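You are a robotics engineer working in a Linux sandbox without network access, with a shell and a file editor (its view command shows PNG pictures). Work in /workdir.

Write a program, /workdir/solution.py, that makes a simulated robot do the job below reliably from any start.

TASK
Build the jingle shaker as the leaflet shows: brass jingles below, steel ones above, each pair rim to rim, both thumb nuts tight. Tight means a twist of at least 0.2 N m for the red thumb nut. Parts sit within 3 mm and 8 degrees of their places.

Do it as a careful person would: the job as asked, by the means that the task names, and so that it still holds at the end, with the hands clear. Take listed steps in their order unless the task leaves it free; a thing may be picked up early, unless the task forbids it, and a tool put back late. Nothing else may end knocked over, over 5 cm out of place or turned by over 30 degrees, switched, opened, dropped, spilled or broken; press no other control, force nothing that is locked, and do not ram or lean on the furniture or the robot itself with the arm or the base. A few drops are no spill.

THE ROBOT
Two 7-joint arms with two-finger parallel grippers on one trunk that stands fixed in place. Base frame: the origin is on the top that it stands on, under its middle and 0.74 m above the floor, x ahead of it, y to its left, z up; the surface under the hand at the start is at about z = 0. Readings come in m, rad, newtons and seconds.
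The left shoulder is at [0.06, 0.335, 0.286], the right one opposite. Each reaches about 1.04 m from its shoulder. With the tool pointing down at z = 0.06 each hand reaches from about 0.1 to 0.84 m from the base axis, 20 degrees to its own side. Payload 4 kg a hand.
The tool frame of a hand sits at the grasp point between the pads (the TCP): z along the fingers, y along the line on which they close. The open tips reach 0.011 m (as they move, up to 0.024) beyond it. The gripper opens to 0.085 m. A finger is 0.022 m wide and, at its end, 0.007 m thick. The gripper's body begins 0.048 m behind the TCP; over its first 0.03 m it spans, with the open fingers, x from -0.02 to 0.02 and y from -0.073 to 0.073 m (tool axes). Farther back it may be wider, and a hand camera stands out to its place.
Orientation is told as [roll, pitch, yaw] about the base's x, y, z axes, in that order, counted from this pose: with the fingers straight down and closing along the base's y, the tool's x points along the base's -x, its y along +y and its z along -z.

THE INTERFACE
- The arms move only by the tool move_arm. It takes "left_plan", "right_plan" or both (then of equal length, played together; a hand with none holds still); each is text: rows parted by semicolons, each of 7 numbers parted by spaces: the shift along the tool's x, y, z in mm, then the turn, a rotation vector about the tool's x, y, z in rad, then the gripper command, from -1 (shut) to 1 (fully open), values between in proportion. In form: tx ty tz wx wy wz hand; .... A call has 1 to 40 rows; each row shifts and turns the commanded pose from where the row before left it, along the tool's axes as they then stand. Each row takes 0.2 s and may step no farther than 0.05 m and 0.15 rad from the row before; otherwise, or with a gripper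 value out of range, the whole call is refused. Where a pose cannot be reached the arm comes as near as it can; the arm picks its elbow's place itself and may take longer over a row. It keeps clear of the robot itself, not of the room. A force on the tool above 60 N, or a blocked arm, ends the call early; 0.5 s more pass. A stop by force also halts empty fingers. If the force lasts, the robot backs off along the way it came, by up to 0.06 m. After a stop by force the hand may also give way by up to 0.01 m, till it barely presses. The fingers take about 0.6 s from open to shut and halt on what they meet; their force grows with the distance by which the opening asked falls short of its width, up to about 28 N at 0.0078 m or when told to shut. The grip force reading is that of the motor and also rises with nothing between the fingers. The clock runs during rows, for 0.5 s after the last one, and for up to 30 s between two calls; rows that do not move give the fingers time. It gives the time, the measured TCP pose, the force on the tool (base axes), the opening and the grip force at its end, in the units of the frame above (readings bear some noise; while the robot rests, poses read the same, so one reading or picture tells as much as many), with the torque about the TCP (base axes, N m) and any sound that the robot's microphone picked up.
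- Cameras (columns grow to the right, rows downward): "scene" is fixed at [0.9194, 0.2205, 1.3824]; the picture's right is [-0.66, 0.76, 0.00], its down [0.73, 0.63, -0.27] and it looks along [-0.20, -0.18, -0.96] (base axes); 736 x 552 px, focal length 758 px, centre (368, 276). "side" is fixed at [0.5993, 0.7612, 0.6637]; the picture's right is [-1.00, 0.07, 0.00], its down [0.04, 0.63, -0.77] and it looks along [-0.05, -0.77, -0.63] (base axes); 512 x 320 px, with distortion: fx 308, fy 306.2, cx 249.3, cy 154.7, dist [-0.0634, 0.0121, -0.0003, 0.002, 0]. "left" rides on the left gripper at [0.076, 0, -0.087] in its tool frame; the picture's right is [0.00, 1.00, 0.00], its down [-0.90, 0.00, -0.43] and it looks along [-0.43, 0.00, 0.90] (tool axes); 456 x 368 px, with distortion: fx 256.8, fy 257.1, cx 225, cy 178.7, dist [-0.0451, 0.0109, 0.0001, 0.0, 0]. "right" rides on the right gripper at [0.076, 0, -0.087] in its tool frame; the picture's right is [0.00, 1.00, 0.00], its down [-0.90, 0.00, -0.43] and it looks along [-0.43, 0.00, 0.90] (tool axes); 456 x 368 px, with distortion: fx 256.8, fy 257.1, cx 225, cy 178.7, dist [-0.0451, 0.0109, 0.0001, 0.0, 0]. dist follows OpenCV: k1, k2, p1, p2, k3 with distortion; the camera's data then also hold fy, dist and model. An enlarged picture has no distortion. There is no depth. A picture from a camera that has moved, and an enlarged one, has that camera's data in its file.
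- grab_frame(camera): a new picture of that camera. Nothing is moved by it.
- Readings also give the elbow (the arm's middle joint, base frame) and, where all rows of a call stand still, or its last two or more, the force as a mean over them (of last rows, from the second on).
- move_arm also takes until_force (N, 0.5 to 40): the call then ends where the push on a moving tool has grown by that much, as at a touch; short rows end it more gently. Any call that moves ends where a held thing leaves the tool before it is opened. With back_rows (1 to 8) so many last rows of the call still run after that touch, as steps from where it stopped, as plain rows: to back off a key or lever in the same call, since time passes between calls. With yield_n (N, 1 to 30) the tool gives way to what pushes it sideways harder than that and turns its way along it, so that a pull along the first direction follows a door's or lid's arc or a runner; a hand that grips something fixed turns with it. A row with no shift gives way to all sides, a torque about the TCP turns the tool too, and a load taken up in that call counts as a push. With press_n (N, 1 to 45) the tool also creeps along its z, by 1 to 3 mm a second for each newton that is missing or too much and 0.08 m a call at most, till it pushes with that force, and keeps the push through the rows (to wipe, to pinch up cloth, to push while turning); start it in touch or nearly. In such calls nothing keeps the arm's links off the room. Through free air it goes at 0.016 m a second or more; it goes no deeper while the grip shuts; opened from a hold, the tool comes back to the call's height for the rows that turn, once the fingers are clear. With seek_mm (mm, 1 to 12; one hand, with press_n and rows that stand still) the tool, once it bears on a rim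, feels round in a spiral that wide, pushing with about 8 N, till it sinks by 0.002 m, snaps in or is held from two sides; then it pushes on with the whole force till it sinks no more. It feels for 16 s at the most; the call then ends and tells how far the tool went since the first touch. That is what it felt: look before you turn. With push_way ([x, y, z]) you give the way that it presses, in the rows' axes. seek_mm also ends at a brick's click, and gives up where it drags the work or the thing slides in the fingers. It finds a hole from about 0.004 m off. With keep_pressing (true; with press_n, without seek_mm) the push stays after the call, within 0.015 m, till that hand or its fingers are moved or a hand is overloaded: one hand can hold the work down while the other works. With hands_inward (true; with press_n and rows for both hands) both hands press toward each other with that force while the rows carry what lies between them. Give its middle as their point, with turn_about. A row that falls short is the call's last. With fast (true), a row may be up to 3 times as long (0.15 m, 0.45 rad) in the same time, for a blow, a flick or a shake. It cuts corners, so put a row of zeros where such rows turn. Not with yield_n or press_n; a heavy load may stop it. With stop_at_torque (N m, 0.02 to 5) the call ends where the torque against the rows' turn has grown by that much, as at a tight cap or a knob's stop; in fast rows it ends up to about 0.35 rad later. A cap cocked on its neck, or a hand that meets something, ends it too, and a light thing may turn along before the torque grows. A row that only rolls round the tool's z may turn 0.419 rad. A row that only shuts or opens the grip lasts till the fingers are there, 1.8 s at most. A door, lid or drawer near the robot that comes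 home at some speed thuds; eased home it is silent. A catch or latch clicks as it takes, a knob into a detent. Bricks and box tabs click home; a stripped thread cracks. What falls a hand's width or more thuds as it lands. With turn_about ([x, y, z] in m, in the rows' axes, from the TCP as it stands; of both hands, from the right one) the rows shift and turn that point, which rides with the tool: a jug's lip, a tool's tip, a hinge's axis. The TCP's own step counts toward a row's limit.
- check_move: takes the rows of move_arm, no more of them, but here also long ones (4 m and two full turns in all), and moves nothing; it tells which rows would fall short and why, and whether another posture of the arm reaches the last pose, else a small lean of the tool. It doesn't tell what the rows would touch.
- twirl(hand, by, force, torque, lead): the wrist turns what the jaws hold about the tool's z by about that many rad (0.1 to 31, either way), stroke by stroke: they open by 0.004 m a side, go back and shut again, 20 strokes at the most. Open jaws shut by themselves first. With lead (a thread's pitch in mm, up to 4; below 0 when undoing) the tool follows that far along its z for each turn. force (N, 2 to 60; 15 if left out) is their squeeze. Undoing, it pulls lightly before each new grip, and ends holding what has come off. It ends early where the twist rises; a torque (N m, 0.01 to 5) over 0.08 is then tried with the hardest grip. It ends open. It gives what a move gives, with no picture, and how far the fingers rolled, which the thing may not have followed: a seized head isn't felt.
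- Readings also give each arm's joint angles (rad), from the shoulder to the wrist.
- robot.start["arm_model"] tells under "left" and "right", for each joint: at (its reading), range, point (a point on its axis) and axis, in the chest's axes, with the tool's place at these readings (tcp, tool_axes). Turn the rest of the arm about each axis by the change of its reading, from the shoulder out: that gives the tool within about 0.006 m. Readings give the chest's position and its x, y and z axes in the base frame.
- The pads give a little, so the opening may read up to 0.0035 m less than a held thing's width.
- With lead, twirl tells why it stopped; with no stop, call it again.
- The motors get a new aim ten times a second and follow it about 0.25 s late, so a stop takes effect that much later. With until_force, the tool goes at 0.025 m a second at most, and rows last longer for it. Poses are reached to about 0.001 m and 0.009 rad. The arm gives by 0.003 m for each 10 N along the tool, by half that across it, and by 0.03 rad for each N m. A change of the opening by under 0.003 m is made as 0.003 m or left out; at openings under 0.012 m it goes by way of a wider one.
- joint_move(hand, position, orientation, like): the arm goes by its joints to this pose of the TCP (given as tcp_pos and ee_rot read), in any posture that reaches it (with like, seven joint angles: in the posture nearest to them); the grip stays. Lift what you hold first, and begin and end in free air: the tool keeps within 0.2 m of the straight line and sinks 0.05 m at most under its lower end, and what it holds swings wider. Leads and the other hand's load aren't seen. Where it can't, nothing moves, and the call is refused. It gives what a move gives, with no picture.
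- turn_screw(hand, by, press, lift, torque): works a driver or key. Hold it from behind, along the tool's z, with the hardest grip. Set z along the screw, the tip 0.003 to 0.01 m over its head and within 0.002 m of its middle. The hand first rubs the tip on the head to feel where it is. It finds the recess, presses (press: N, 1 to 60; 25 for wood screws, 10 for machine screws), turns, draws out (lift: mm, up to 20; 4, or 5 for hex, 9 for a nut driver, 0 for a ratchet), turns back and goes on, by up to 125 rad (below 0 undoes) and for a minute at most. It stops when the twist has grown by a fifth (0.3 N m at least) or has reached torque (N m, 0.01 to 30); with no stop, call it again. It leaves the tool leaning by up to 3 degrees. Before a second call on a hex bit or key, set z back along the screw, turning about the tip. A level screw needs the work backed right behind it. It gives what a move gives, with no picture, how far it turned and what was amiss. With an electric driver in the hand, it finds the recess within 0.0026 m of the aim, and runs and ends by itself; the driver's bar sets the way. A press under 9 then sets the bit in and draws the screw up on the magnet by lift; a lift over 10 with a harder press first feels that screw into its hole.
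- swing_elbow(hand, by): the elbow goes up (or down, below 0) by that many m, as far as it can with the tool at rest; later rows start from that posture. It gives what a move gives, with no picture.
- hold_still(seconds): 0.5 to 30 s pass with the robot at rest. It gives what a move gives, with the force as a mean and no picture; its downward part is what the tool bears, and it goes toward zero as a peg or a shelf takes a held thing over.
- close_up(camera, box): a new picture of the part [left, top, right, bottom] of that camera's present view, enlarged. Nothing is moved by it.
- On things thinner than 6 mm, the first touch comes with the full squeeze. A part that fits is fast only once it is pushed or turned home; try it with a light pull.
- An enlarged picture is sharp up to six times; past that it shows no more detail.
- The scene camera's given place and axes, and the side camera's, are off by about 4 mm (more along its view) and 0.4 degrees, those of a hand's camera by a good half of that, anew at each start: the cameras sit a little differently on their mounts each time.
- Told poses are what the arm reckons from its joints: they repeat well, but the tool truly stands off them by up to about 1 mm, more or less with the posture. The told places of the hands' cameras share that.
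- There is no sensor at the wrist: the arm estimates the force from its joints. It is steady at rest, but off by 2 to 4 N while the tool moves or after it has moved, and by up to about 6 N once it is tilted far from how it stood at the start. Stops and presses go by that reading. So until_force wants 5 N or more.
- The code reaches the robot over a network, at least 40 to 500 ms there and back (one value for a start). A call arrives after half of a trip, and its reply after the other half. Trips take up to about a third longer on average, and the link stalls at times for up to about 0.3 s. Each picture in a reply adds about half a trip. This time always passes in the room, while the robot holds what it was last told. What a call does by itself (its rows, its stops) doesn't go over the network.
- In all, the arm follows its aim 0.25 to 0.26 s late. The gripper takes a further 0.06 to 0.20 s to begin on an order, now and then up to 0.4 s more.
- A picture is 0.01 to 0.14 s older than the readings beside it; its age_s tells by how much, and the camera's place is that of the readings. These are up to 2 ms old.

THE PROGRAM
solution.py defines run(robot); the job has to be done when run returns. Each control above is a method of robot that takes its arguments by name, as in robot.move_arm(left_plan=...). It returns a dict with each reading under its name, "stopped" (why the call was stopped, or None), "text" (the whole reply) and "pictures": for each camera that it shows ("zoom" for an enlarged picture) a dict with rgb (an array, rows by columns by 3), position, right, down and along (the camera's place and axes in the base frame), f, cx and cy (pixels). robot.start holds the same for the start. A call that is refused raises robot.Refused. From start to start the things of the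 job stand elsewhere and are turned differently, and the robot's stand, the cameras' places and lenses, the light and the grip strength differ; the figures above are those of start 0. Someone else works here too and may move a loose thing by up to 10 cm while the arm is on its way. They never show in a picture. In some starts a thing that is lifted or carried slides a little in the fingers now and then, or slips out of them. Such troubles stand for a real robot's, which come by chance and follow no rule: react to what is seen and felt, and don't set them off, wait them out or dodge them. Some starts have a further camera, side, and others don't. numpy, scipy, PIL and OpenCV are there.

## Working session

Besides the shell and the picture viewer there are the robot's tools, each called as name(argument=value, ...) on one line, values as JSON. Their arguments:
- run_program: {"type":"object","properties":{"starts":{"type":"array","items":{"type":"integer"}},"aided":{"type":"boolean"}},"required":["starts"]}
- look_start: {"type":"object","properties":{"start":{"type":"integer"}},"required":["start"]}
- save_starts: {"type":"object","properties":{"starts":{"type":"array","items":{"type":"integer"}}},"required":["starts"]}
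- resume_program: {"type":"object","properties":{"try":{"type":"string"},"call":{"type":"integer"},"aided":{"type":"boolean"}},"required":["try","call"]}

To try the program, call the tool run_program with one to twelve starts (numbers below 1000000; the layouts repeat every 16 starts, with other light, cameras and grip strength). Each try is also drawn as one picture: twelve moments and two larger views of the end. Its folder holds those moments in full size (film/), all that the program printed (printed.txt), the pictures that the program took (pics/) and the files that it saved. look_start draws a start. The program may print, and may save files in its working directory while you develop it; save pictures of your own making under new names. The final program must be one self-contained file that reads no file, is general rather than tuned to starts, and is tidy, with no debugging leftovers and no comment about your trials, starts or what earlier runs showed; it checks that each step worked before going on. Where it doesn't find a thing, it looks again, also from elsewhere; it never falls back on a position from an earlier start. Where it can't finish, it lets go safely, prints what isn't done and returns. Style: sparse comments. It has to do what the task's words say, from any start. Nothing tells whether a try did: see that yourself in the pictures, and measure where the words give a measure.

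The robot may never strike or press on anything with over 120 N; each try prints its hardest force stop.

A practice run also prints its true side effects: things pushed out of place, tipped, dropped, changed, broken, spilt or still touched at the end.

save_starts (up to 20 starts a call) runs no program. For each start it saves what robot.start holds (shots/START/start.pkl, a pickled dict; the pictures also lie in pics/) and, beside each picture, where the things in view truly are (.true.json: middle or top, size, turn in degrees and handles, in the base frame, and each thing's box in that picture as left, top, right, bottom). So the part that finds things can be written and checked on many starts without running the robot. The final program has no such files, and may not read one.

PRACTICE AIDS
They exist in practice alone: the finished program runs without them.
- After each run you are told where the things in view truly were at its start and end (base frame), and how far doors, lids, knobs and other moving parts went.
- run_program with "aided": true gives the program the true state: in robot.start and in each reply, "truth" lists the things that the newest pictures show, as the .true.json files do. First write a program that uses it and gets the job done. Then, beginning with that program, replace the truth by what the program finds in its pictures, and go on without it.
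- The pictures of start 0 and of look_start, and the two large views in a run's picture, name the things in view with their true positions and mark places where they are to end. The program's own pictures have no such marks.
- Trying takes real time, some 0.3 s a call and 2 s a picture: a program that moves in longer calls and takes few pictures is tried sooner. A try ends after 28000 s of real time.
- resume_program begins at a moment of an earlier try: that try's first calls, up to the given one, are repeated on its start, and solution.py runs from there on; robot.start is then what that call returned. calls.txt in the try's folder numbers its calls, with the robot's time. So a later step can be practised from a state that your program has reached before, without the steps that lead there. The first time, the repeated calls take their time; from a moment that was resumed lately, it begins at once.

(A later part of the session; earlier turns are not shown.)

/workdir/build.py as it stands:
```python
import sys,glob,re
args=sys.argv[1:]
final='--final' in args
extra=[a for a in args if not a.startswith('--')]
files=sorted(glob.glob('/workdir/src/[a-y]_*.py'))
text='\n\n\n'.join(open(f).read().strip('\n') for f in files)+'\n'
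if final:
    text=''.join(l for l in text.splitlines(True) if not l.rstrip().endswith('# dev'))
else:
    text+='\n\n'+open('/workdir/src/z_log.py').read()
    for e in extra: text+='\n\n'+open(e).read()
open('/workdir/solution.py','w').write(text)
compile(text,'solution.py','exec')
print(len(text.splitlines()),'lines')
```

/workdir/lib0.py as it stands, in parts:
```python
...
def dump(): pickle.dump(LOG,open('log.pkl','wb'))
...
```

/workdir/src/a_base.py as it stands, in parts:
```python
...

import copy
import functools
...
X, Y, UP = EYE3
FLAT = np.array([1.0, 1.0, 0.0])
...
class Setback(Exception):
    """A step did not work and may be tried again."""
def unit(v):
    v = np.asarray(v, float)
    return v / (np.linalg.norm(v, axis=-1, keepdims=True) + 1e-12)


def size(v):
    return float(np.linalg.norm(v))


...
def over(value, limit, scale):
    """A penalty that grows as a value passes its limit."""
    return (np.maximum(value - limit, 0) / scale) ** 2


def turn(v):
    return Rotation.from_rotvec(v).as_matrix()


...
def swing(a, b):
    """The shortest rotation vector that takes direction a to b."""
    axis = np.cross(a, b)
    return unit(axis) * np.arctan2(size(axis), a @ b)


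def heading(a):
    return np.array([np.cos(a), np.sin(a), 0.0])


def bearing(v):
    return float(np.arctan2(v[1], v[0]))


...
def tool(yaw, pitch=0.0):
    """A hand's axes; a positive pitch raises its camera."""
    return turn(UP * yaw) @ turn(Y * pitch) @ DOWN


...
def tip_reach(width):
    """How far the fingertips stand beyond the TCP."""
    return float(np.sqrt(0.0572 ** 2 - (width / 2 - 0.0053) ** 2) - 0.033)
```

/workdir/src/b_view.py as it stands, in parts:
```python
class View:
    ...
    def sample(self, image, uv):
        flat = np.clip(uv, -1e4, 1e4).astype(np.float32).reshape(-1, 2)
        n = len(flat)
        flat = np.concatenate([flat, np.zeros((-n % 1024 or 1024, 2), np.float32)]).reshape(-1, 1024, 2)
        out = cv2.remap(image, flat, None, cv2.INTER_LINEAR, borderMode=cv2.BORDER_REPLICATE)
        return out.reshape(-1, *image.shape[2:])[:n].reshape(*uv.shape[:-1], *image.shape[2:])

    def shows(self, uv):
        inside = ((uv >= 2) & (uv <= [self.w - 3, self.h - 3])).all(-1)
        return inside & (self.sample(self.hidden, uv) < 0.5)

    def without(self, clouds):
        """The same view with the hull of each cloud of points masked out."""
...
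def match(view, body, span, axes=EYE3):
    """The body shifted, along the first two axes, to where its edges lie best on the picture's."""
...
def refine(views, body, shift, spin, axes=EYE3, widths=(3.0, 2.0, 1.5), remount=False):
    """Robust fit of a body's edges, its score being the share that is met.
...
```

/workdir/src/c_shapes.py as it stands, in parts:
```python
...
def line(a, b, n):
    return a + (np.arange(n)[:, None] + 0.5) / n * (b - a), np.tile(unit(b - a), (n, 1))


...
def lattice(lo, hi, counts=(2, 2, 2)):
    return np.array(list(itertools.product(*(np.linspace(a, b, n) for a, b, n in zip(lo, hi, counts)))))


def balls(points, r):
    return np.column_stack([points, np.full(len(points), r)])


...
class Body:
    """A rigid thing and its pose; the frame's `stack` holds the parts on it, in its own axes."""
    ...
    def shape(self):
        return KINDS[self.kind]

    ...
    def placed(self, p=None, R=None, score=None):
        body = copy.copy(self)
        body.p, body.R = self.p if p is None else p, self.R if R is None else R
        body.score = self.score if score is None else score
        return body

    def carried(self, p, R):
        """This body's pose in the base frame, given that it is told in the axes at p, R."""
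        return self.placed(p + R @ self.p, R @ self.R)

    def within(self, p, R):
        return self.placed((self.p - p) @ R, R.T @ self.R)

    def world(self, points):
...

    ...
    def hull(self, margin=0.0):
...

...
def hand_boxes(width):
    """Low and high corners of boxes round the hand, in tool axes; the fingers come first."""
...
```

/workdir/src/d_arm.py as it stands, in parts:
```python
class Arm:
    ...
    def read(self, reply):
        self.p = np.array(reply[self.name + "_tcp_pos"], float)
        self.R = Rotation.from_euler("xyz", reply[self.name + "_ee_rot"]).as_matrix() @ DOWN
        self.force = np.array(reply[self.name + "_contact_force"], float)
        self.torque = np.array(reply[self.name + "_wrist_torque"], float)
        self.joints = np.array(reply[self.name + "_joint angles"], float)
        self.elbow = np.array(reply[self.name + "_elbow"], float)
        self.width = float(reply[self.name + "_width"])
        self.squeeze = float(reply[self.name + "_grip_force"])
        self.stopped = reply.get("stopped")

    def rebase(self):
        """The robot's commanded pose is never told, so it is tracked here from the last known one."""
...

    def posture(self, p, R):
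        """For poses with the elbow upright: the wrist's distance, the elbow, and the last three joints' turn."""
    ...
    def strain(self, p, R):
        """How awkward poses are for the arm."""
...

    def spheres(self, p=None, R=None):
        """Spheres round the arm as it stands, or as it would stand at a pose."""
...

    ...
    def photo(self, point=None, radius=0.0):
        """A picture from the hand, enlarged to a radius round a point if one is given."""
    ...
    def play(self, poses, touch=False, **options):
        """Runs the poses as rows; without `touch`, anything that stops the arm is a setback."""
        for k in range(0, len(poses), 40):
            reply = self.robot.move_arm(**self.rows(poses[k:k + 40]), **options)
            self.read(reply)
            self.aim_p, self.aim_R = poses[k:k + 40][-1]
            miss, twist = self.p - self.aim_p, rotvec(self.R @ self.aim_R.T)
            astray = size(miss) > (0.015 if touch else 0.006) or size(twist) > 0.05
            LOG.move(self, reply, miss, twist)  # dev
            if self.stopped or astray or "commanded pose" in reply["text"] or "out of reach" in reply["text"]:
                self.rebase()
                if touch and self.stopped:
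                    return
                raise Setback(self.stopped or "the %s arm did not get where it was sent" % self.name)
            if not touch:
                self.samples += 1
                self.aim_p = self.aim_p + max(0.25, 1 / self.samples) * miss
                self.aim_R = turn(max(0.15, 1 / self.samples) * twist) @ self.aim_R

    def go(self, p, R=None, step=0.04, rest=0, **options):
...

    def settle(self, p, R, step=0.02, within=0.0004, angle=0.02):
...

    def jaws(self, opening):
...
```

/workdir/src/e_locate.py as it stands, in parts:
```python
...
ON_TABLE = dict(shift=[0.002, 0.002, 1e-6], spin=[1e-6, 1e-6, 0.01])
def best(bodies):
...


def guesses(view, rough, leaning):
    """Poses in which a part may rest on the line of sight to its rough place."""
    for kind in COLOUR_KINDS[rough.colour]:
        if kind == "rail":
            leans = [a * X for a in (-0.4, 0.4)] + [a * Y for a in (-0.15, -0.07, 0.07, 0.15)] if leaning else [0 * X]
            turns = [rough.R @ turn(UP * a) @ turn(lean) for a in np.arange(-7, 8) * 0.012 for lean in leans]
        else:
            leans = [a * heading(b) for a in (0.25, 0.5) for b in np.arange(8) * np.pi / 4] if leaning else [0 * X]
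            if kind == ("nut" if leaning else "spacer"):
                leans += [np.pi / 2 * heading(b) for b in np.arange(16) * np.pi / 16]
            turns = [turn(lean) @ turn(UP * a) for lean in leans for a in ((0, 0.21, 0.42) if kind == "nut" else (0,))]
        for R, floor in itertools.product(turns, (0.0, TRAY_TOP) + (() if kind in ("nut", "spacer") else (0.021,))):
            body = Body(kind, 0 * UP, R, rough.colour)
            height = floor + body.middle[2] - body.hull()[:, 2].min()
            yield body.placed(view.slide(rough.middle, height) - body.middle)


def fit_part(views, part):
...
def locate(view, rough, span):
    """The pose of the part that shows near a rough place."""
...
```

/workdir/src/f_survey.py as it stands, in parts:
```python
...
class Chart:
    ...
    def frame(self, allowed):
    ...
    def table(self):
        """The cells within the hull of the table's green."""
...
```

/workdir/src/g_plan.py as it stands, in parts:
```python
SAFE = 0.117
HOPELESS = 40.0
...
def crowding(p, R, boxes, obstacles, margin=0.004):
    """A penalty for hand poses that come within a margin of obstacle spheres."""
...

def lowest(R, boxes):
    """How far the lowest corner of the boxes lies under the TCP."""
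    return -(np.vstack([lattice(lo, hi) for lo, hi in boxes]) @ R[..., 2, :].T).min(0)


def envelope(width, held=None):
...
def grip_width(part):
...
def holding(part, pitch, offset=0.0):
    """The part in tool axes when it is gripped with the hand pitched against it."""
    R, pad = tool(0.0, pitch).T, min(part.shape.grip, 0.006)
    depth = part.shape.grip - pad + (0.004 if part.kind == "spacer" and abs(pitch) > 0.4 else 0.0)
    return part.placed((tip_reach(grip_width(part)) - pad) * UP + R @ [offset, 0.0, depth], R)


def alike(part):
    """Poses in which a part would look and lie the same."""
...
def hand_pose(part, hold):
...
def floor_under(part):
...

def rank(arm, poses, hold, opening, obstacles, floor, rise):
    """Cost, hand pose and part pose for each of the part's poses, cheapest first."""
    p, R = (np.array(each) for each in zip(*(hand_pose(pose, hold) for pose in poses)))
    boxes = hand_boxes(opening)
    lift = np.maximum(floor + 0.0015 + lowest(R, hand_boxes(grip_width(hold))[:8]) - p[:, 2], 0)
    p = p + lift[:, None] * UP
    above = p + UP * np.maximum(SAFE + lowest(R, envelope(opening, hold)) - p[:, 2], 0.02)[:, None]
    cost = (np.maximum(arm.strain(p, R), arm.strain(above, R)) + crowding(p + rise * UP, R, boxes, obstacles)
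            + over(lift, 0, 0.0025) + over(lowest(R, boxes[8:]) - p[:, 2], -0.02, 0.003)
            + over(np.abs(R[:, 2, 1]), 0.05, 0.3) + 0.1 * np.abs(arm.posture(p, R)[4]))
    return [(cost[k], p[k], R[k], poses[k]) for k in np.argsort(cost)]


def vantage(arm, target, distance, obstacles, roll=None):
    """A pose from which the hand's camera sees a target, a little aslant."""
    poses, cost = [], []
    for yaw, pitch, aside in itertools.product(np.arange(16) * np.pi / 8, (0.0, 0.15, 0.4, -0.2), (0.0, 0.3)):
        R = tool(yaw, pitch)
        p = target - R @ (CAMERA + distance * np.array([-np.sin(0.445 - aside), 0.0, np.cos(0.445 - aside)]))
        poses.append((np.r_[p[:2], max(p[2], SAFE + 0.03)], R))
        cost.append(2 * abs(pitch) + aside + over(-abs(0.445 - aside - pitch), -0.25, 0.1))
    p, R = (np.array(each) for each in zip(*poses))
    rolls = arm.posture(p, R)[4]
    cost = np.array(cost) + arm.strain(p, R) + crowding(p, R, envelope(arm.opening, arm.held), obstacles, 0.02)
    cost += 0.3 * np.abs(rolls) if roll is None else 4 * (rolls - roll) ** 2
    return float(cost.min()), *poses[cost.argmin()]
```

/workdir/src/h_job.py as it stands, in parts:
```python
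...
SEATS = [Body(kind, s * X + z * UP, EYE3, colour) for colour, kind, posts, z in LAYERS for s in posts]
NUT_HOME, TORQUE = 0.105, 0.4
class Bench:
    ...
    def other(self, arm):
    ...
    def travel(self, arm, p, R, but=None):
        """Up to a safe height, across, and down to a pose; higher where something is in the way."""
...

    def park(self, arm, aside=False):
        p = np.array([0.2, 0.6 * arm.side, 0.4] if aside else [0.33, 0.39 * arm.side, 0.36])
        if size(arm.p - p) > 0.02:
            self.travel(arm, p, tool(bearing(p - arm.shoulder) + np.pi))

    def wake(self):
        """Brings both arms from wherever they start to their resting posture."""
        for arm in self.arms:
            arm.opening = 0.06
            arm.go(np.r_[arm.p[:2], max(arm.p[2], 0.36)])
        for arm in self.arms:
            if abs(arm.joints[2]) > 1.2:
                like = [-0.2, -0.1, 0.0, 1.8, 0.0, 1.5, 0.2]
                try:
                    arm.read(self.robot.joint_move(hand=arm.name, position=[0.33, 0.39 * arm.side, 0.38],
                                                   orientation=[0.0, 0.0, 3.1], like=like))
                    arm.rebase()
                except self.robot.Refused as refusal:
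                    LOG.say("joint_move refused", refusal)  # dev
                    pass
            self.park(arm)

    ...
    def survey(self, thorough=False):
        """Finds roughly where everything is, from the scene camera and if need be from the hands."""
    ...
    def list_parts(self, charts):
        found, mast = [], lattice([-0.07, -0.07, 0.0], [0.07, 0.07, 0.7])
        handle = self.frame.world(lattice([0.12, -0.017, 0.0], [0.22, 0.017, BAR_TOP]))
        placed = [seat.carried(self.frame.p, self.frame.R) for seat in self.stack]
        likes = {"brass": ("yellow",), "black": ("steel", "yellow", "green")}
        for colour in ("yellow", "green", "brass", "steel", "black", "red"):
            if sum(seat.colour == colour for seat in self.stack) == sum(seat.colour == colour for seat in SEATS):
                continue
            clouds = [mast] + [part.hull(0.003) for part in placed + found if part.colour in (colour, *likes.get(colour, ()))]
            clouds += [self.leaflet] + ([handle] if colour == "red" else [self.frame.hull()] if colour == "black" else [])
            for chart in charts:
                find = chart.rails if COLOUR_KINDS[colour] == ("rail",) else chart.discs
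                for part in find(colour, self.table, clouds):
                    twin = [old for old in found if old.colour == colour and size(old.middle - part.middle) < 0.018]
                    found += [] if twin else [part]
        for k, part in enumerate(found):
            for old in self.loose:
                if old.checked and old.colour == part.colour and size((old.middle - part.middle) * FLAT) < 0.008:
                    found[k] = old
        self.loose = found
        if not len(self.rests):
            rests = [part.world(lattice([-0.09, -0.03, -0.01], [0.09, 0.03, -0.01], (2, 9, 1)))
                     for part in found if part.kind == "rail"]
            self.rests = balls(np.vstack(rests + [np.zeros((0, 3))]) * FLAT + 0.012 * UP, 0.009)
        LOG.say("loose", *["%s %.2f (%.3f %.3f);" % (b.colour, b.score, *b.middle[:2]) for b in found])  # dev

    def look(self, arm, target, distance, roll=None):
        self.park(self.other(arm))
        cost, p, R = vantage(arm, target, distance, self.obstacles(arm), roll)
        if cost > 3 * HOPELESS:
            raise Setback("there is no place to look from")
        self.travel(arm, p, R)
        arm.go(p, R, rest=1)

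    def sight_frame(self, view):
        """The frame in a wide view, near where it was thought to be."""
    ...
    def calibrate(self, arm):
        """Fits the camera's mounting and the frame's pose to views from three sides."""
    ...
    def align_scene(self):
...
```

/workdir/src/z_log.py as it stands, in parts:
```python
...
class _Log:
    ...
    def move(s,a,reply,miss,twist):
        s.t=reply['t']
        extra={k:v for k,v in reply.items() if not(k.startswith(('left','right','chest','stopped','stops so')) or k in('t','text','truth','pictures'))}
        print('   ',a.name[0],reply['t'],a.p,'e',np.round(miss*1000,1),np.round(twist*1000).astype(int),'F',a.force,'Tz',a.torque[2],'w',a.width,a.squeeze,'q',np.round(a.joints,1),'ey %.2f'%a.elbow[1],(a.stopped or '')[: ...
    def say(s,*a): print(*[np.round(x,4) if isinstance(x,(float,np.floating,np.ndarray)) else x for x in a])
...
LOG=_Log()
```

```bash
cd /workdir && python - <<'EOF'
s=open('src/h_job.py').read()
s=s.replace("lattice([-0.09, -0.03, -0.01], [0.09, 0.03, -0.01], (2, 9, 1))","lattice([-0.082, -0.024, -0.01], [0.082, 0.024, -0.01], (2, 7, 1))")
old=s[s.index("    def park(self"):s.index("    def wake(self")]
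new='''    def rest_pose(self, arm, aside=False):
        p = np.array([0.2, 0.6 * arm.side, 0.4] if aside else [0.33, 0.39 * arm.side, 0.36])
        return p, tool(bearing(p - arm.shoulder) + np.pi)

    def park(self, arm, aside=False):
        p, R = self.rest_pose(arm, aside)
        if size(arm.p - p) > 0.02:
            self.travel(arm, p, R)

    def clash(self, arm, p, R):
        """A penalty for a pose that comes near the other arm at rest."""
        return over(-gap_between(arm.spheres(p, R), self.other(arm).spheres(*self.rest_pose(self.other(arm)))), -0.06, 0.06)

    def make_room(self, arm, p, R):
        self.park(self.other(arm), arm.name == "right" and self.clash(arm, p, R) > 0)

'''
s=s.replace(old,new)
s=s.replace('''        self.park(self.other(arm))
        cost, p, R = vantage(arm, target, distance, self.obstacles(arm), roll)
        if cost > 3 * HOPELESS:
            raise Setback("there is no place to look from")
''','''        cost, p, R = vantage(arm, target, distance, self.obstacles(arm, neighbour=False), roll)
        if cost > 3 * HOPELESS:
            raise Setback("there is no place to look from")
        self.make_room(arm, p, R)
''')
open('src/h_bench.py','w').write(s)
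import os; os.remove('src/h_job.py')

s=open('src/g_plan.py').read()
s=s.replace('''def lowest(R, boxes):''','''def gap_between(a, b):
    return float((np.linalg.norm(a[:, None, :3] - b[:, :3], axis=-1) - a[:, 3:] - b[:, 3]).min())


def lowest(R, boxes):''')
old=s[s.index("def rank("):s.index("def vantage(")]
new='''def lies_flat(part):
    """Whether this is a dome whose rim is so low that only the pads' corners can catch it."""
    return part.kind == "dome" and part.tilt < 0.08 and part.p[2] - floor_under(part) < 0.003


def rank(arm, poses, hold, opening, obstacles, floor, taking=False, steady=0.1):
    """Cost and hand pose for the best of a part's poses; the hand is raised to keep its fingers off the floor."""
    p, R = (np.array(each) for each in zip(*(hand_pose(pose, hold) for pose in poses)))
    boxes = hand_boxes(opening)
    lift = np.maximum(floor + 0.0015 + lowest(R, hand_boxes(grip_width(hold))[:8]) - p[:, 2], 0)
    p = p + lift[:, None] * UP
    above = p + UP * np.maximum(SAFE + lowest(R, envelope(opening, hold)) - p[:, 2], 0.02)[:, None]
    cost = (np.maximum(arm.strain(p, R), arm.strain(above, R))
            + crowding(p + (0.001 if taking else 0.004) * UP, R, boxes, obstacles)
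            + taking * over(lift, 0, 0.003) + over(lowest(R, boxes[8:]) - p[:, 2], -0.02, 0.003)
            + over(np.abs(R[:, 2, 1]), 0.05, 0.3) + 0.1 * np.abs(arm.posture(p, R)[4]))
    k = np.argmin(cost + steady * Rotation.from_matrix(R @ arm.aim_R.T).magnitude())
    return float(cost[k]), p[k], R[k]


'''
s=s.replace(old,new)
s=s.replace('''    depth = part.shape.grip - pad''','''    if lies_flat(part):
        return part.placed(np.array([-0.0105 * np.sign(pitch), 0.0, tip_reach(0.045) - 0.0006]), R)
    depth = part.shape.grip - pad''')
open('src/g_plan.py','w').write(s)

s=open('src/d_arm.py').read()
s=s.replace('''            if not touch:
                self.samples''','''            if self.held and self.width < grip_width(self.held) - 0.005:
                raise Setback("the %s slipped out" % self.held.kind)
            if not touch:
                self.samples''')
s=s.replace('''                if touch and self.stopped:
                    return
''','''                if touch and self.stopped and "left the tool" not in self.stopped:
                    return
''')
open('src/d_arm.py','w').write(s)

s=open('src/e_locate.py').read()
s+='''

def paint_of(view, part):
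    """The colour that a jingle or rail shows; other parts come in one colour only."""
    if part.kind in ("nut", "spacer"):
        return part.colour
    uv = view.px(part.world(lattice([-0.6, -0.6, 0], [0.6, 0.6, 0], (12, 12, 1)) * np.r_[part.shape.half, 0]))
    r, g, b = np.log(view.sample(view.rgb, uv[view.shows(uv)]) + 4).T
    if part.kind == "rail":
        return "green" if np.median(g - r) > 0.15 else "yellow"
    return "brass" if np.median(r - b) > 0.45 else "steel"


def spins(part):
    return [part.placed(R=part.R @ turn(UP * a)) for a in ((0, 0.21, 0.42) if part.kind == "nut" else (0,))]


def find_again(view, part, span):
    return best(fit_part([view], match(view, guess, span)) for guess in spins(part))


def find_held(view, part, R):
    """The pose of a part between the pads of a hand with axes R; it may have slid or swung there."""
    axes = np.column_stack([np.cross(R[:, 1], part.R[:, 2]), R[:, 1], part.R[:, 2]])
    spin = [0.03, 0.06, {"nut": 0.2, "rail": 0.01}.get(part.kind, 0.0)]

    def fit(guess):
        return refine([view], guess, [0.002, 0.001, 0.002], spin, axes, (5.0, 3.0, 2.0, 1.5))

    found = best(fit(match(view, guess, 0.002, R)) for guess in spins(part))
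    if found.score < 0.65:
        step = 0.04 if part.kind == "rail" else 0.15
        swung = (guess.placed(R=turn(a * step * R[:, 1]) @ guess.R) for guess in spins(part) for a in range(-5, 6))
        matches = sorted((match(view, guess, 0.012, R[:, [0, 2, 1]]) for guess in swung), key=lambda m: -m.score)
        found = best([found] + [fit(guess) for guess in matches[:4]])
    return found
'''
s=s.replace('''            turns = [turn(lean) @ turn(UP * a) for lean in leans for a in ((0, 0.21, 0.42) if kind == "nut" else (0,))]
''','''            turns = [body.R for lean in leans for body in spins(Body(kind, 0 * UP, turn(lean)))]
''')
open('src/e_locate.py','w').write(s)
EOF
cat > src/i_job.py <<'EOF'
class Job(Bench):
    def goal(self, seat):
        return seat.carried(self.frame.p, self.frame.R)

    def berth(self, arm, goal, hold, steady=0.1):
        """Cost and hand pose for letting go of a held part at a goal."""
        floor = 0.0 if goal.kind == "rail" else goal.p[2] - goal.shape.below
        obstacles = self.obstacles(arm, neighbour=False)
        return rank(arm, alike(goal), hold, grip_width(hold) + 0.008, obstacles, floor, steady=steady)

    def grasp(self, arm, part, hold, steady=0.1):
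        obstacles = self.obstacles(arm, part, neighbour=False)
        return rank(arm, alike(part), hold, grip_width(part) + part.shape.gap, obstacles, floor_under(part), True, steady)

    def way(self, part, goal, pitches=(0.0, 0.17, -0.17, 0.33, -0.33, 0.5)):
        """The cheapest way to take a part to a goal: its cost, the arm and the hold."""
        ways = []
        offsets = (0.0, 0.03, -0.03, 0.06, -0.06) if part.kind == "rail" else (0.0,)
        for arm, pitch, offset in itertools.product(self.arms, (0.2, 0.3) if lies_flat(part) else pitches, offsets):
            cost = 4 * min(pitch ** 2, 0.5) + 400 * offset ** 2
            if all(cost < known[0] for known in ways):
                hold = holding(part, pitch, offset)
                for step, p, R in (self.grasp(arm, part, hold), self.berth(arm, goal, hold)):
                    cost += step + self.clash(arm, p, R)
                ways.append((cost, arm, hold))
        return min(ways, key=lambda way: way[0])

    def free_spots(self, part):
        """Poses for a part on the bare table, near the middle and apart from each other."""
        room = ndimage.distance_transform_edt(self.bare) * CELL
        for ball in self.obstacles(self.arms[0], neighbour=False):
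            near = np.abs(GRID[:, 0, 0] - ball[0]) < 0.2
            room[near] = np.minimum(room[near], np.linalg.norm(GRID[near] - ball[:2], axis=-1) - ball[3])
        merit = np.minimum(room, part.shape.half[0] + 0.05) - 0.1 * np.linalg.norm(GRID - [0.45, 0.0], axis=-1)
        spots = []
        for _ in range(4):
            cell = np.unravel_index(merit.argmax(), merit.shape)
            spots.append(part.placed(np.r_[GRID[cell], part.shape.below], self.frame.R))
            merit[np.linalg.norm(GRID - GRID[cell], axis=-1) < 0.07] = -1
        return spots

    def inspect(self, rough, seat):
        """Looks closely at a thing from the survey and puts what is found in its place."""
        distance, span = (0.3, 0.03) if rough.kind == "rail" else (0.21, 0.014)
        costs = [vantage(arm, rough.middle, distance, self.obstacles(arm, neighbour=False))[0]
                 + 10 * size(rough.p - arm.shoulder) for arm in self.arms]
        self.loose.remove(rough)
        if min(costs) > 3 * HOPELESS:
            return None
        arm = self.arms[int(np.argmin(costs))]
        self.look(arm, rough.middle, distance)
        view = arm.photo(rough.middle, rough.shape.half[0] + span + 0.005)
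        part = locate(view, rough, span)
        LOG.fit("inspect", part, view, rough)  # dev
        if part.score < 0.55:
            return None
        part.colour, part.checked = paint_of(view, part), True
        self.loose = [old for old in self.loose if old.colour != part.colour or size(old.middle - part.middle) > 0.012]
        self.loose.append(part)
        return part if (part.kind, part.colour) == (seat.kind, seat.colour) else None

    def fetch(self, seat):
        """A loose part of the kind that a seat takes."""
        def doubt(part):
            return (1.0 if part.checked and part.kind != seat.kind else 0.0) + max(0.62 - part.score, 0)

        for effort, limit in enumerate((0.0, 0.15, 1.5)):
            if effort:
                self.survey(effort == 2)
            rough = [part for part in self.loose if part.colour == seat.colour and doubt(part) <= limit]
            rough.sort(key=lambda part: 10 * doubt(part) + size(part.p - self.frame.p) - 0.2 * part.checked)
            for each in rough[:8]:
                part = self.inspect(each, seat) if each in self.loose else None
                if part:
                    return part
        raise Setback("no %s %s is to be found" % (seat.colour, seat.kind))

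    def pick(self, arm, part, hold):
        _, p, R = self.grasp(arm, part, hold)
        self.make_room(arm, p, R)
        arm.opening = grip_width(part) + part.shape.gap
        self.travel(arm, p + 0.04 * UP, R, part)
        arm.go(p + 0.04 * UP, R, rest=1)
        view = arm.photo(part.middle, part.shape.half[0] + 0.014)
        self.loose.remove(part)
        seen = find_again(view, part, 0.005)
        LOG.fit("before pick", seen, view, part)  # dev
        if seen.score < 0.5:
            raise Setback("the %s is not where it was" % part.kind)
        part = seen.placed(R=turn(swing(seen.R[:, 2], UP)) @ seen.R) if seen.tilt < 0.04 else seen
        _, p, R = self.grasp(arm, part, hold, steady=5.0)
        if lies_flat(part):
            p = self.pinch(arm, part, hold, p, R)
        else:
            arm.go(p + 0.03 * UP, R, 0.01)
            arm.go(p, R, 0.005, rest=1, touch=True, until_force=12)
            if arm.stopped or arm.p[2] > p[2] + 0.0025:
                self.rests = np.vstack([self.rests, self.snag(arm)])
                raise Setback("the fingers met something beside the %s" % part.kind)
            arm.jaws(0.0)
        if abs(arm.width - grip_width(part)) > 0.0035:
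            raise Setback("the fingers did not close on the %s" % part.kind)
        arm.held = hold.placed(p=part.within(p, R).p * [1, 0, 1])
        arm.go(arm.aim_p + 0.02 * UP, step=0.006)

    def snag(self, arm):
        """Obstacles that stand for whatever the fingertips have met."""
        tips = [[0.0, side * (arm.width / 2 + 0.005), tip_reach(arm.width)] for side in (-1, 1)]
        return balls(arm.p + np.array(tips) @ arm.R.T, 0.0)

    def pinch(self, arm, part, hold, p, R):
        """Catches a dome that lies flat with the pads' lower corners, pressed down and closed lightly."""
        p = np.r_[p[:2], hand_pose(part.placed(np.r_[part.p[:2], floor_under(part) + 0.0006], R @ hold.R), hold)[0][2]]
        arm.go(p + 0.015 * UP, R, 0.01)
        arm.jaws(0.0475)
        arm.settle(p + 0.003 * UP, R)
        arm.go(p - 0.003 * UP, R, 0.002, rest=2, touch=True)
        arm.jaws(0.0433)
        arm.go(p + 0.004 * UP, R, 0.002, touch=True)
        if arm.squeeze < 1.5:
            raise Setback("the fingers slid over the dome")
        return p

    def see_hold(self, arm, view):
        guess = arm.held.carried(arm.p, arm.R)
        part = find_held(view, guess, arm.R)
        LOG.fit("hold", part, view, guess)  # dev
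        if part.score < 0.4:
            raise Setback("the %s does not show in the hand" % part.kind)
        arm.held = part.within(arm.p, arm.R)
        return size(part.p - guess.p), size(part.R[:, 2] - guess.R[:, 2])

    def put_down(self, arm, goal=None):
        """Sets what the arm holds on the bare table."""
        goal = goal or min(self.free_spots(arm.held), key=lambda spot: self.berth(arm, spot, arm.held)[0])
        _, p, R = self.berth(arm, goal, arm.held)
        self.make_room(arm, p, R)
        self.travel(arm, p + 0.03 * UP, R)
        arm.go(p + 0.03 * UP, R, rest=1)
        with contextlib.suppress(Setback):
            self.see_hold(arm, arm.photo(arm.held.carried(arm.p, arm.R).middle, arm.held.shape.half[0] + 0.014))
        _, p, R = self.berth(arm, goal, arm.held, steady=5.0)
        arm.go(p + 0.01 * UP, R, 0.01)
        arm.go(p + 0.0003 * UP, R, 0.003, rest=1, touch=True, until_force=10)
        part = arm.held.carried(arm.p, arm.R).placed(score=1.0)
        self.let_go(arm)
        self.loose.append(part)

    def let_go(self, arm):
        arm.held = None
        arm.jaws(min(arm.width + 0.009, 0.085))
        self.rise(arm)

    def rise(self, arm):
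        height = SAFE + lowest(arm.aim_R, envelope(arm.width, arm.held))
        if arm.aim_p[2] < height - 0.002:
            arm.go(np.r_[arm.aim_p[:2], height], step=0.014, rest=1)

    def sight(self, arm, seat):
        """From just beside the post, measures both the frame and the part in the hand."""
        for _ in range(3):
            cost, p, R = self.berth(arm, self.goal(seat), arm.held, steady=1.0)
            if cost > HOPELESS:
                self.put_down(arm)
                raise Setback("the %s cannot be put on as it is held" % seat.kind)
            self.make_room(arm, p, R)
            back, side = unit(R[:, 0] * FLAT), unit(R[:, 1] * FLAT)
            p = np.r_[p[:2], SAFE + lowest(R, envelope(arm.width, arm.held))]
            offsets = [0.04 * back + k * 0.045 * side + 0.035 * UP for k in (-1, 1)] if seat.kind == "rail" else [-0.027 * back]
            p = min((p + offset for offset in offsets), key=lambda q: arm.strain(q, R) + size(q - arm.shoulder))
            self.travel(arm, p, R)
            arm.go(p, R, rest=1)
            before, wide = self.frame, arm.photo()
            try:
                self.frame = self.sight_frame(wide.without([arm.held.carried(arm.p, arm.R).hull(0.002)]))
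            except Setback:
                self.survey()
                continue
            if size(self.frame.world(0.1 * X) - before.world(0.1 * X)) + size(self.frame.p - before.p) > 0.012:
                continue
            if seat.kind == "rail":
                self.see_hold(arm, wide)
                tip = self.frame.world(BOLTS[int(self.frame.R[:, 0] @ back > 0)] * X + BOLT_TOP * UP)
                close = arm.photo(tip, 0.025)
            else:
                tip = self.frame.world(seat.p * FLAT + post_top(seat) * UP)
                close = arm.photo(0.35 * tip + 0.65 * arm.held.carried(arm.p, arm.R).middle, seat.shape.half[0] + 0.012)
                self.see_hold(arm, close)
            views = [view.without([arm.held.carried(arm.p, arm.R).hull(0.001)]) for view in (wide, close)]
            self.frame = refine(views, self.frame, **ON_TABLE)
            LOG.fit("post", self.frame, views[1], before)  # dev
            return
        raise Setback("the frame is not to be seen from the hand")

    def thread(self, arm, seat, nudge):
        """Lowers the held part over the tip of its post; tells whether it went on."""
        _, p, R = self.berth(arm, self.goal(seat), arm.held, steady=5.0)
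        mouth = p[2] + (R @ arm.held.p)[2] + (0.0042 if seat.kind == "dome" else -seat.shape.below)
        level = np.r_[p[:2], p[2] + post_top(seat) - mouth] + nudge
        depth = {"nut": 0.004, "rail": 0.019}.get(seat.kind, 0.008)
        arm.go(np.r_[level[:2], arm.aim_p[2]], R, 0.02)
        arm.settle(level + 0.003 * UP, R, 0.01, 0.0003, 0.004 if seat.kind == "rail" else 0.02)
        arm.go(level - depth * UP, R, 0.002, rest=1, touch=True, until_force=14)
        blocked = arm.stopped or arm.p[2] > level[2] - depth + 0.0017
        part = arm.held.carried(arm.p, arm.R)
        shift, swung = self.see_hold(arm, arm.photo(part.middle, seat.shape.half[0] + 0.01))
        if blocked or shift > 0.002 or swung > (0.03 if seat.kind == "rail" else 0.1):
            LOG.say("NOT ON", blocked, shift, swung)  # dev
            self.rise(arm)
            return False
        if seat.kind != "nut":
            height = max(p[2] + 0.0005, post_top(seat) + 0.0015 - 0.048)
            arm.go(np.r_[level[:2], height], R, 0.005, rest=1, touch=True, until_force=14)
            if arm.p[2] > height + 0.004:
                LOG.say("STUCK", arm.p[2] - height)  # dev
                self.rise(arm)
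                return False
        return True

    def is_seated(self, arm, seat, looks=(None, 0.9)):
        """Whether a seat is filled, judged from where the hand stands and then from elsewhere."""
        for roll in looks:
            if roll is not None:
                self.look(arm, self.goal(seat).middle, 0.28 if seat.kind == "rail" else 0.2, roll)
                self.frame = self.sight_frame(arm.photo())
            goal = self.goal(seat)
            view = arm.photo(goal.middle, seat.shape.half[0] + 0.012)
            part = find_again(view, goal, 0.003)
            LOG.fit("seat", part, view, goal)  # dev
            if seat.kind == "dome":
                cup = find_again(view, Body("cup", goal.p - 0.0006 * UP), 0.003)
                LOG.fit("  rival", cup, None, goal)  # dev
                part = best([part, cup])
            if part.kind == seat.kind and part.score > 0.45 and size(part.p - goal.p) < 0.004 and part.tilt < 0.14:
                return True
        return False

    def mount(self, seat):
        """Brings one part to its seat."""
        if self.unsure and self.is_seated(self.unsure, seat, (0.0, 0.9)):
            return
        self.unsure = None
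        for _ in range(3):
            part = self.fetch(seat)
            cost, arm, hold = self.way(part, self.goal(seat))
            LOG.say("way", cost, arm.name, hold.p, hold.tilt)  # dev
            if cost < 12:
                break
            pitches = (0.0, 0.33, -0.33) + ((1.0, 1.15, -0.55) if part.tilt > 0.6 else ())
            relays = [(*self.way(part, spot, pitches), spot) for spot in self.free_spots(part)]
            relay = min(relays, key=lambda way: way[0])
            LOG.say("relay", relay[0], relay[1].name, relay[2].p, relay[2].tilt, relay[3].p)  # dev
            if cost < relay[0] + self.way(relay[3], self.goal(seat))[0] + 10:
                break
            self.pick(relay[1], part, relay[2])
            self.put_down(relay[1], relay[3])
        else:
            raise Setback("the %s is out of reach" % seat.kind)
        self.pick(arm, part, hold)
        for attempt in range(6):
            self.sight(arm, seat)
            self.unsure = arm
            if self.thread(arm, seat, 0.0008 * heading(1.7 * attempt) * (attempt > 1)):
                self.let_go(arm)
                if self.is_seated(arm, seat):
                    return
                raise Setback("the %s is not in its place" % seat.kind)
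        raise Setback("the %s does not go on" % seat.kind)

    def stances(self, seat, mate):
        """The arm that best turns the nut on a seat, and its pose, while the other holds the second nut."""
        nut, handhold = self.goal(seat), self.goal(mate)
        circle_of_camera = balls(line(nut.p + 0.15 * UP, nut.p + 0.23 * UP, 3)[0], 0.125)
        options = []
        for arm in self.arms:
            helper = self.other(arm)
            cost, p, R = rank(arm, alike(nut), holding(nut, 0.0), 0.04, self.obstacles(arm, neighbour=False), 0.0)
            obstacles = np.vstack([self.obstacles(helper, neighbour=False), circle_of_camera, arm.spheres(p, R)])
            for pitch in (0.0, 0.2, -0.2, 0.4, -0.4):
                hold = holding(handhold, pitch).placed(p=holding(handhold, pitch).p + 0.003 * UP)
                more, q, S = rank(helper, alike(handhold), hold, 0.04, obstacles, 0.0)
                near = over(-gap_between(arm.spheres(p, R), helper.spheres(q, S)), -0.08, 0.04)
                options.append((cost + more + near + pitch ** 2, arm, (p, R), (q, S)))
        LOG.say("stances", [(round(o[0], 1), o[1].name) for o in options])  # dev
        return min(options, key=lambda option: option[0])[1:]

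    def take_nut(self, arm, seat, p, R):
        """Brings the open fingers round a nut on its bolt; gives the hand's place."""
        goal = self.goal(seat)
        arm.opening = 0.039
        self.travel(arm, p + 0.03 * UP, R)
        arm.go(p + 0.03 * UP, R, rest=1)
        nut = self.see_nut(arm, seat)
        p = p + nut.p - goal.p
        arm.go(p + 0.015 * UP, R, 0.01)
        arm.go(p, R, 0.004, rest=1, touch=True, until_force=12)
        if arm.stopped or arm.p[2] > p[2] + 0.003:
            raise Setback("the fingers met something at the nut")
        return p

    def see_nut(self, arm, seat):
        goal = self.goal(seat)
        view = arm.photo(goal.middle, 0.028)
        nut = best(find_again(view, goal.placed(np.r_[goal.p[:2], z]), 0.005) for z in (0.105, 0.1085, 0.112))
        LOG.fit("nut", nut, view, goal)  # dev
        if nut.score < 0.45:
            raise Setback("the nut is not where it was")
        seat.p[2] = nut.p[2]
        return nut

    def tighten(self, seat, mate):
        arm, pose, helper_pose = self.stances(seat, mate)
        helper = self.other(arm)
        self.park(arm)
        self.take_nut(helper, mate, *helper_pose)
        helper.jaws(0.0)
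        p, R = self.take_nut(arm, seat, *pose), pose[1]
        for _ in range(14):
            reply = self.robot.twirl(hand=arm.name, by=6.0, force=20, lead=1.0, torque=TORQUE)
            LOG.move(arm, reply, 0, 0); LOG.say(reply["text"][-200:] if reply["stopped"] else "", reply[arm.name + "_tcp_pos"], reply[helper.name + "_contact_force"])  # dev
            arm.read(reply)
            arm.rebase()
            arm.opening = arm.width
            if arm.stopped:
                break
            arm.go(np.r_[p[:2], max(arm.p[2], NUT_HOME + 0.013)], arm.aim_R, 0.005)
        tight = arm.stopped and "torque asked for" in arm.stopped
        self.rise(arm)
        arm.go(arm.aim_p + 0.015 * UP, rest=1)
        nut = self.see_nut(arm, seat)
        self.let_go(helper)
        if not tight or nut.p[2] > NUT_HOME + 0.002:
            raise Setback("the nut is not tight")

    def recover(self):
        """Frees both hands after a setback and looks the table over."""
        for arm in self.arms:
            arm.read(self.robot.hold_still(seconds=0.5))
            arm.rebase()
            if arm.held and arm.width < grip_width(arm.held) - 0.005:
                arm.held = None
            if not arm.held and arm.width > 0.005:
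                arm.jaws(min(max(arm.opening, arm.width + 0.008), 0.085))
            self.rise(arm)
            if arm.held:
                self.put_down(arm)
        self.survey()

    def persist(self, step, *args):
        for attempt in range(7):
            try:
                if attempt:
                    self.recover()
                return step(*args)
            except (Setback, self.robot.Refused) as trouble:
                last = trouble
                print("Setback:", trouble)
        raise Setback(last)

    def prepare(self):
        self.wake()
        self.survey()
        for arm in self.arms[::-1]:
            self.calibrate(arm)
        self.align_scene()

    def build(self):
        self.persist(self.prepare)
        for seat in SEATS:
            LOG.say("=== SEAT", len(self.stack), seat.colour, seat.kind, seat.p, "t", LOG.t)  # dev
            self.unsure = None
            self.persist(self.mount, seat)
            self.stack.append(seat.placed(seat.p.copy()))
        for nuts in (self.stack[-2:], self.stack[:-3:-1]):
            LOG.say("=== TIGHTEN t", LOG.t)  # dev
            self.persist(self.tighten, *nuts)
        for arm in self.arms:
            self.park(arm)


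def post_top(seat):
    return PIN_TOP if seat.kind in ("cup", "dome") else BOLT_TOP


def run(robot):
    job = Job(robot)
    try:
        job.build()
        print("The shaker is built and both nuts are tight.")
    except Setback as trouble:
        print("Not done:", trouble)
EOF
sed -i 's/^import copy/import contextlib\nimport copy/' src/a_base.py
cat >> src/z_log.py <<'EOF'
def _view(s,arm,view):
    s.v=view; view.n=s.n
    d=dict(position=view.told_p,right=view.told_R[:,0],down=view.told_R[:,1],along=view.told_R[:,2],f=view.f[0],fy=view.f[1],cx=view.c[0]+.5,cy=view.c[1]+.5,dist=view.dist,jpg=cv2.imencode('.jpg',view.rgb.astype(np.uint8),[1,96,cv2.IMWRITE_JPEG_SAMPLING_FACTOR,cv2.IMWRITE_JPEG_SAMPLING_FACTOR_444])[1],mount=view.mount,n=s.n)
    if arm: d.update(hand=arm.name,tcp=arm.p,R=arm.R,w=arm.width)
    if s.f is None: s.f=open('log.pkl','wb')
    pickle.dump(d,s.f); s.f.flush(); s.n+=1
def _fit(s,tag,b,view,ref):
    print('  FIT',tag,'#%s'%(view.n if view else '-'),b.kind,b.colour,'score %.2f'%b.score,np.round(b.p*1000,1),'d',np.round((b.middle-ref.middle)*1000,1),'tilt %.1f'%np.degrees(b.tilt),'yaw %.2f'%np.degrees(bearing(b.R[:,0])) if b.kind in('rail','frame') else '')
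    if view:
        pickle.dump(dict(fit=tag,n=view.n,kind=b.kind,colour=b.colour,p=b.p,R=b.R,score=b.score,ref_p=ref.p,ref_R=ref.R,ref_kind=ref.kind,stack=[(x.kind,x.p) for x in b.stack]),s.f); s.f.flush()
_Log.view=_view; _Log.fit=_fit
EOF
python - <<'EOF'
s=open('/workdir/src/z_log.py').read()
s=s.replace("s.t=reply['t']","s.t=reply['t']; s.calls+=1")
open('/workdir/src/z_log.py','w').write(s)
EOF
python build.py && python -m pyflakes solution.py 2>/dev/null | head
```

```text
1522 lines
```

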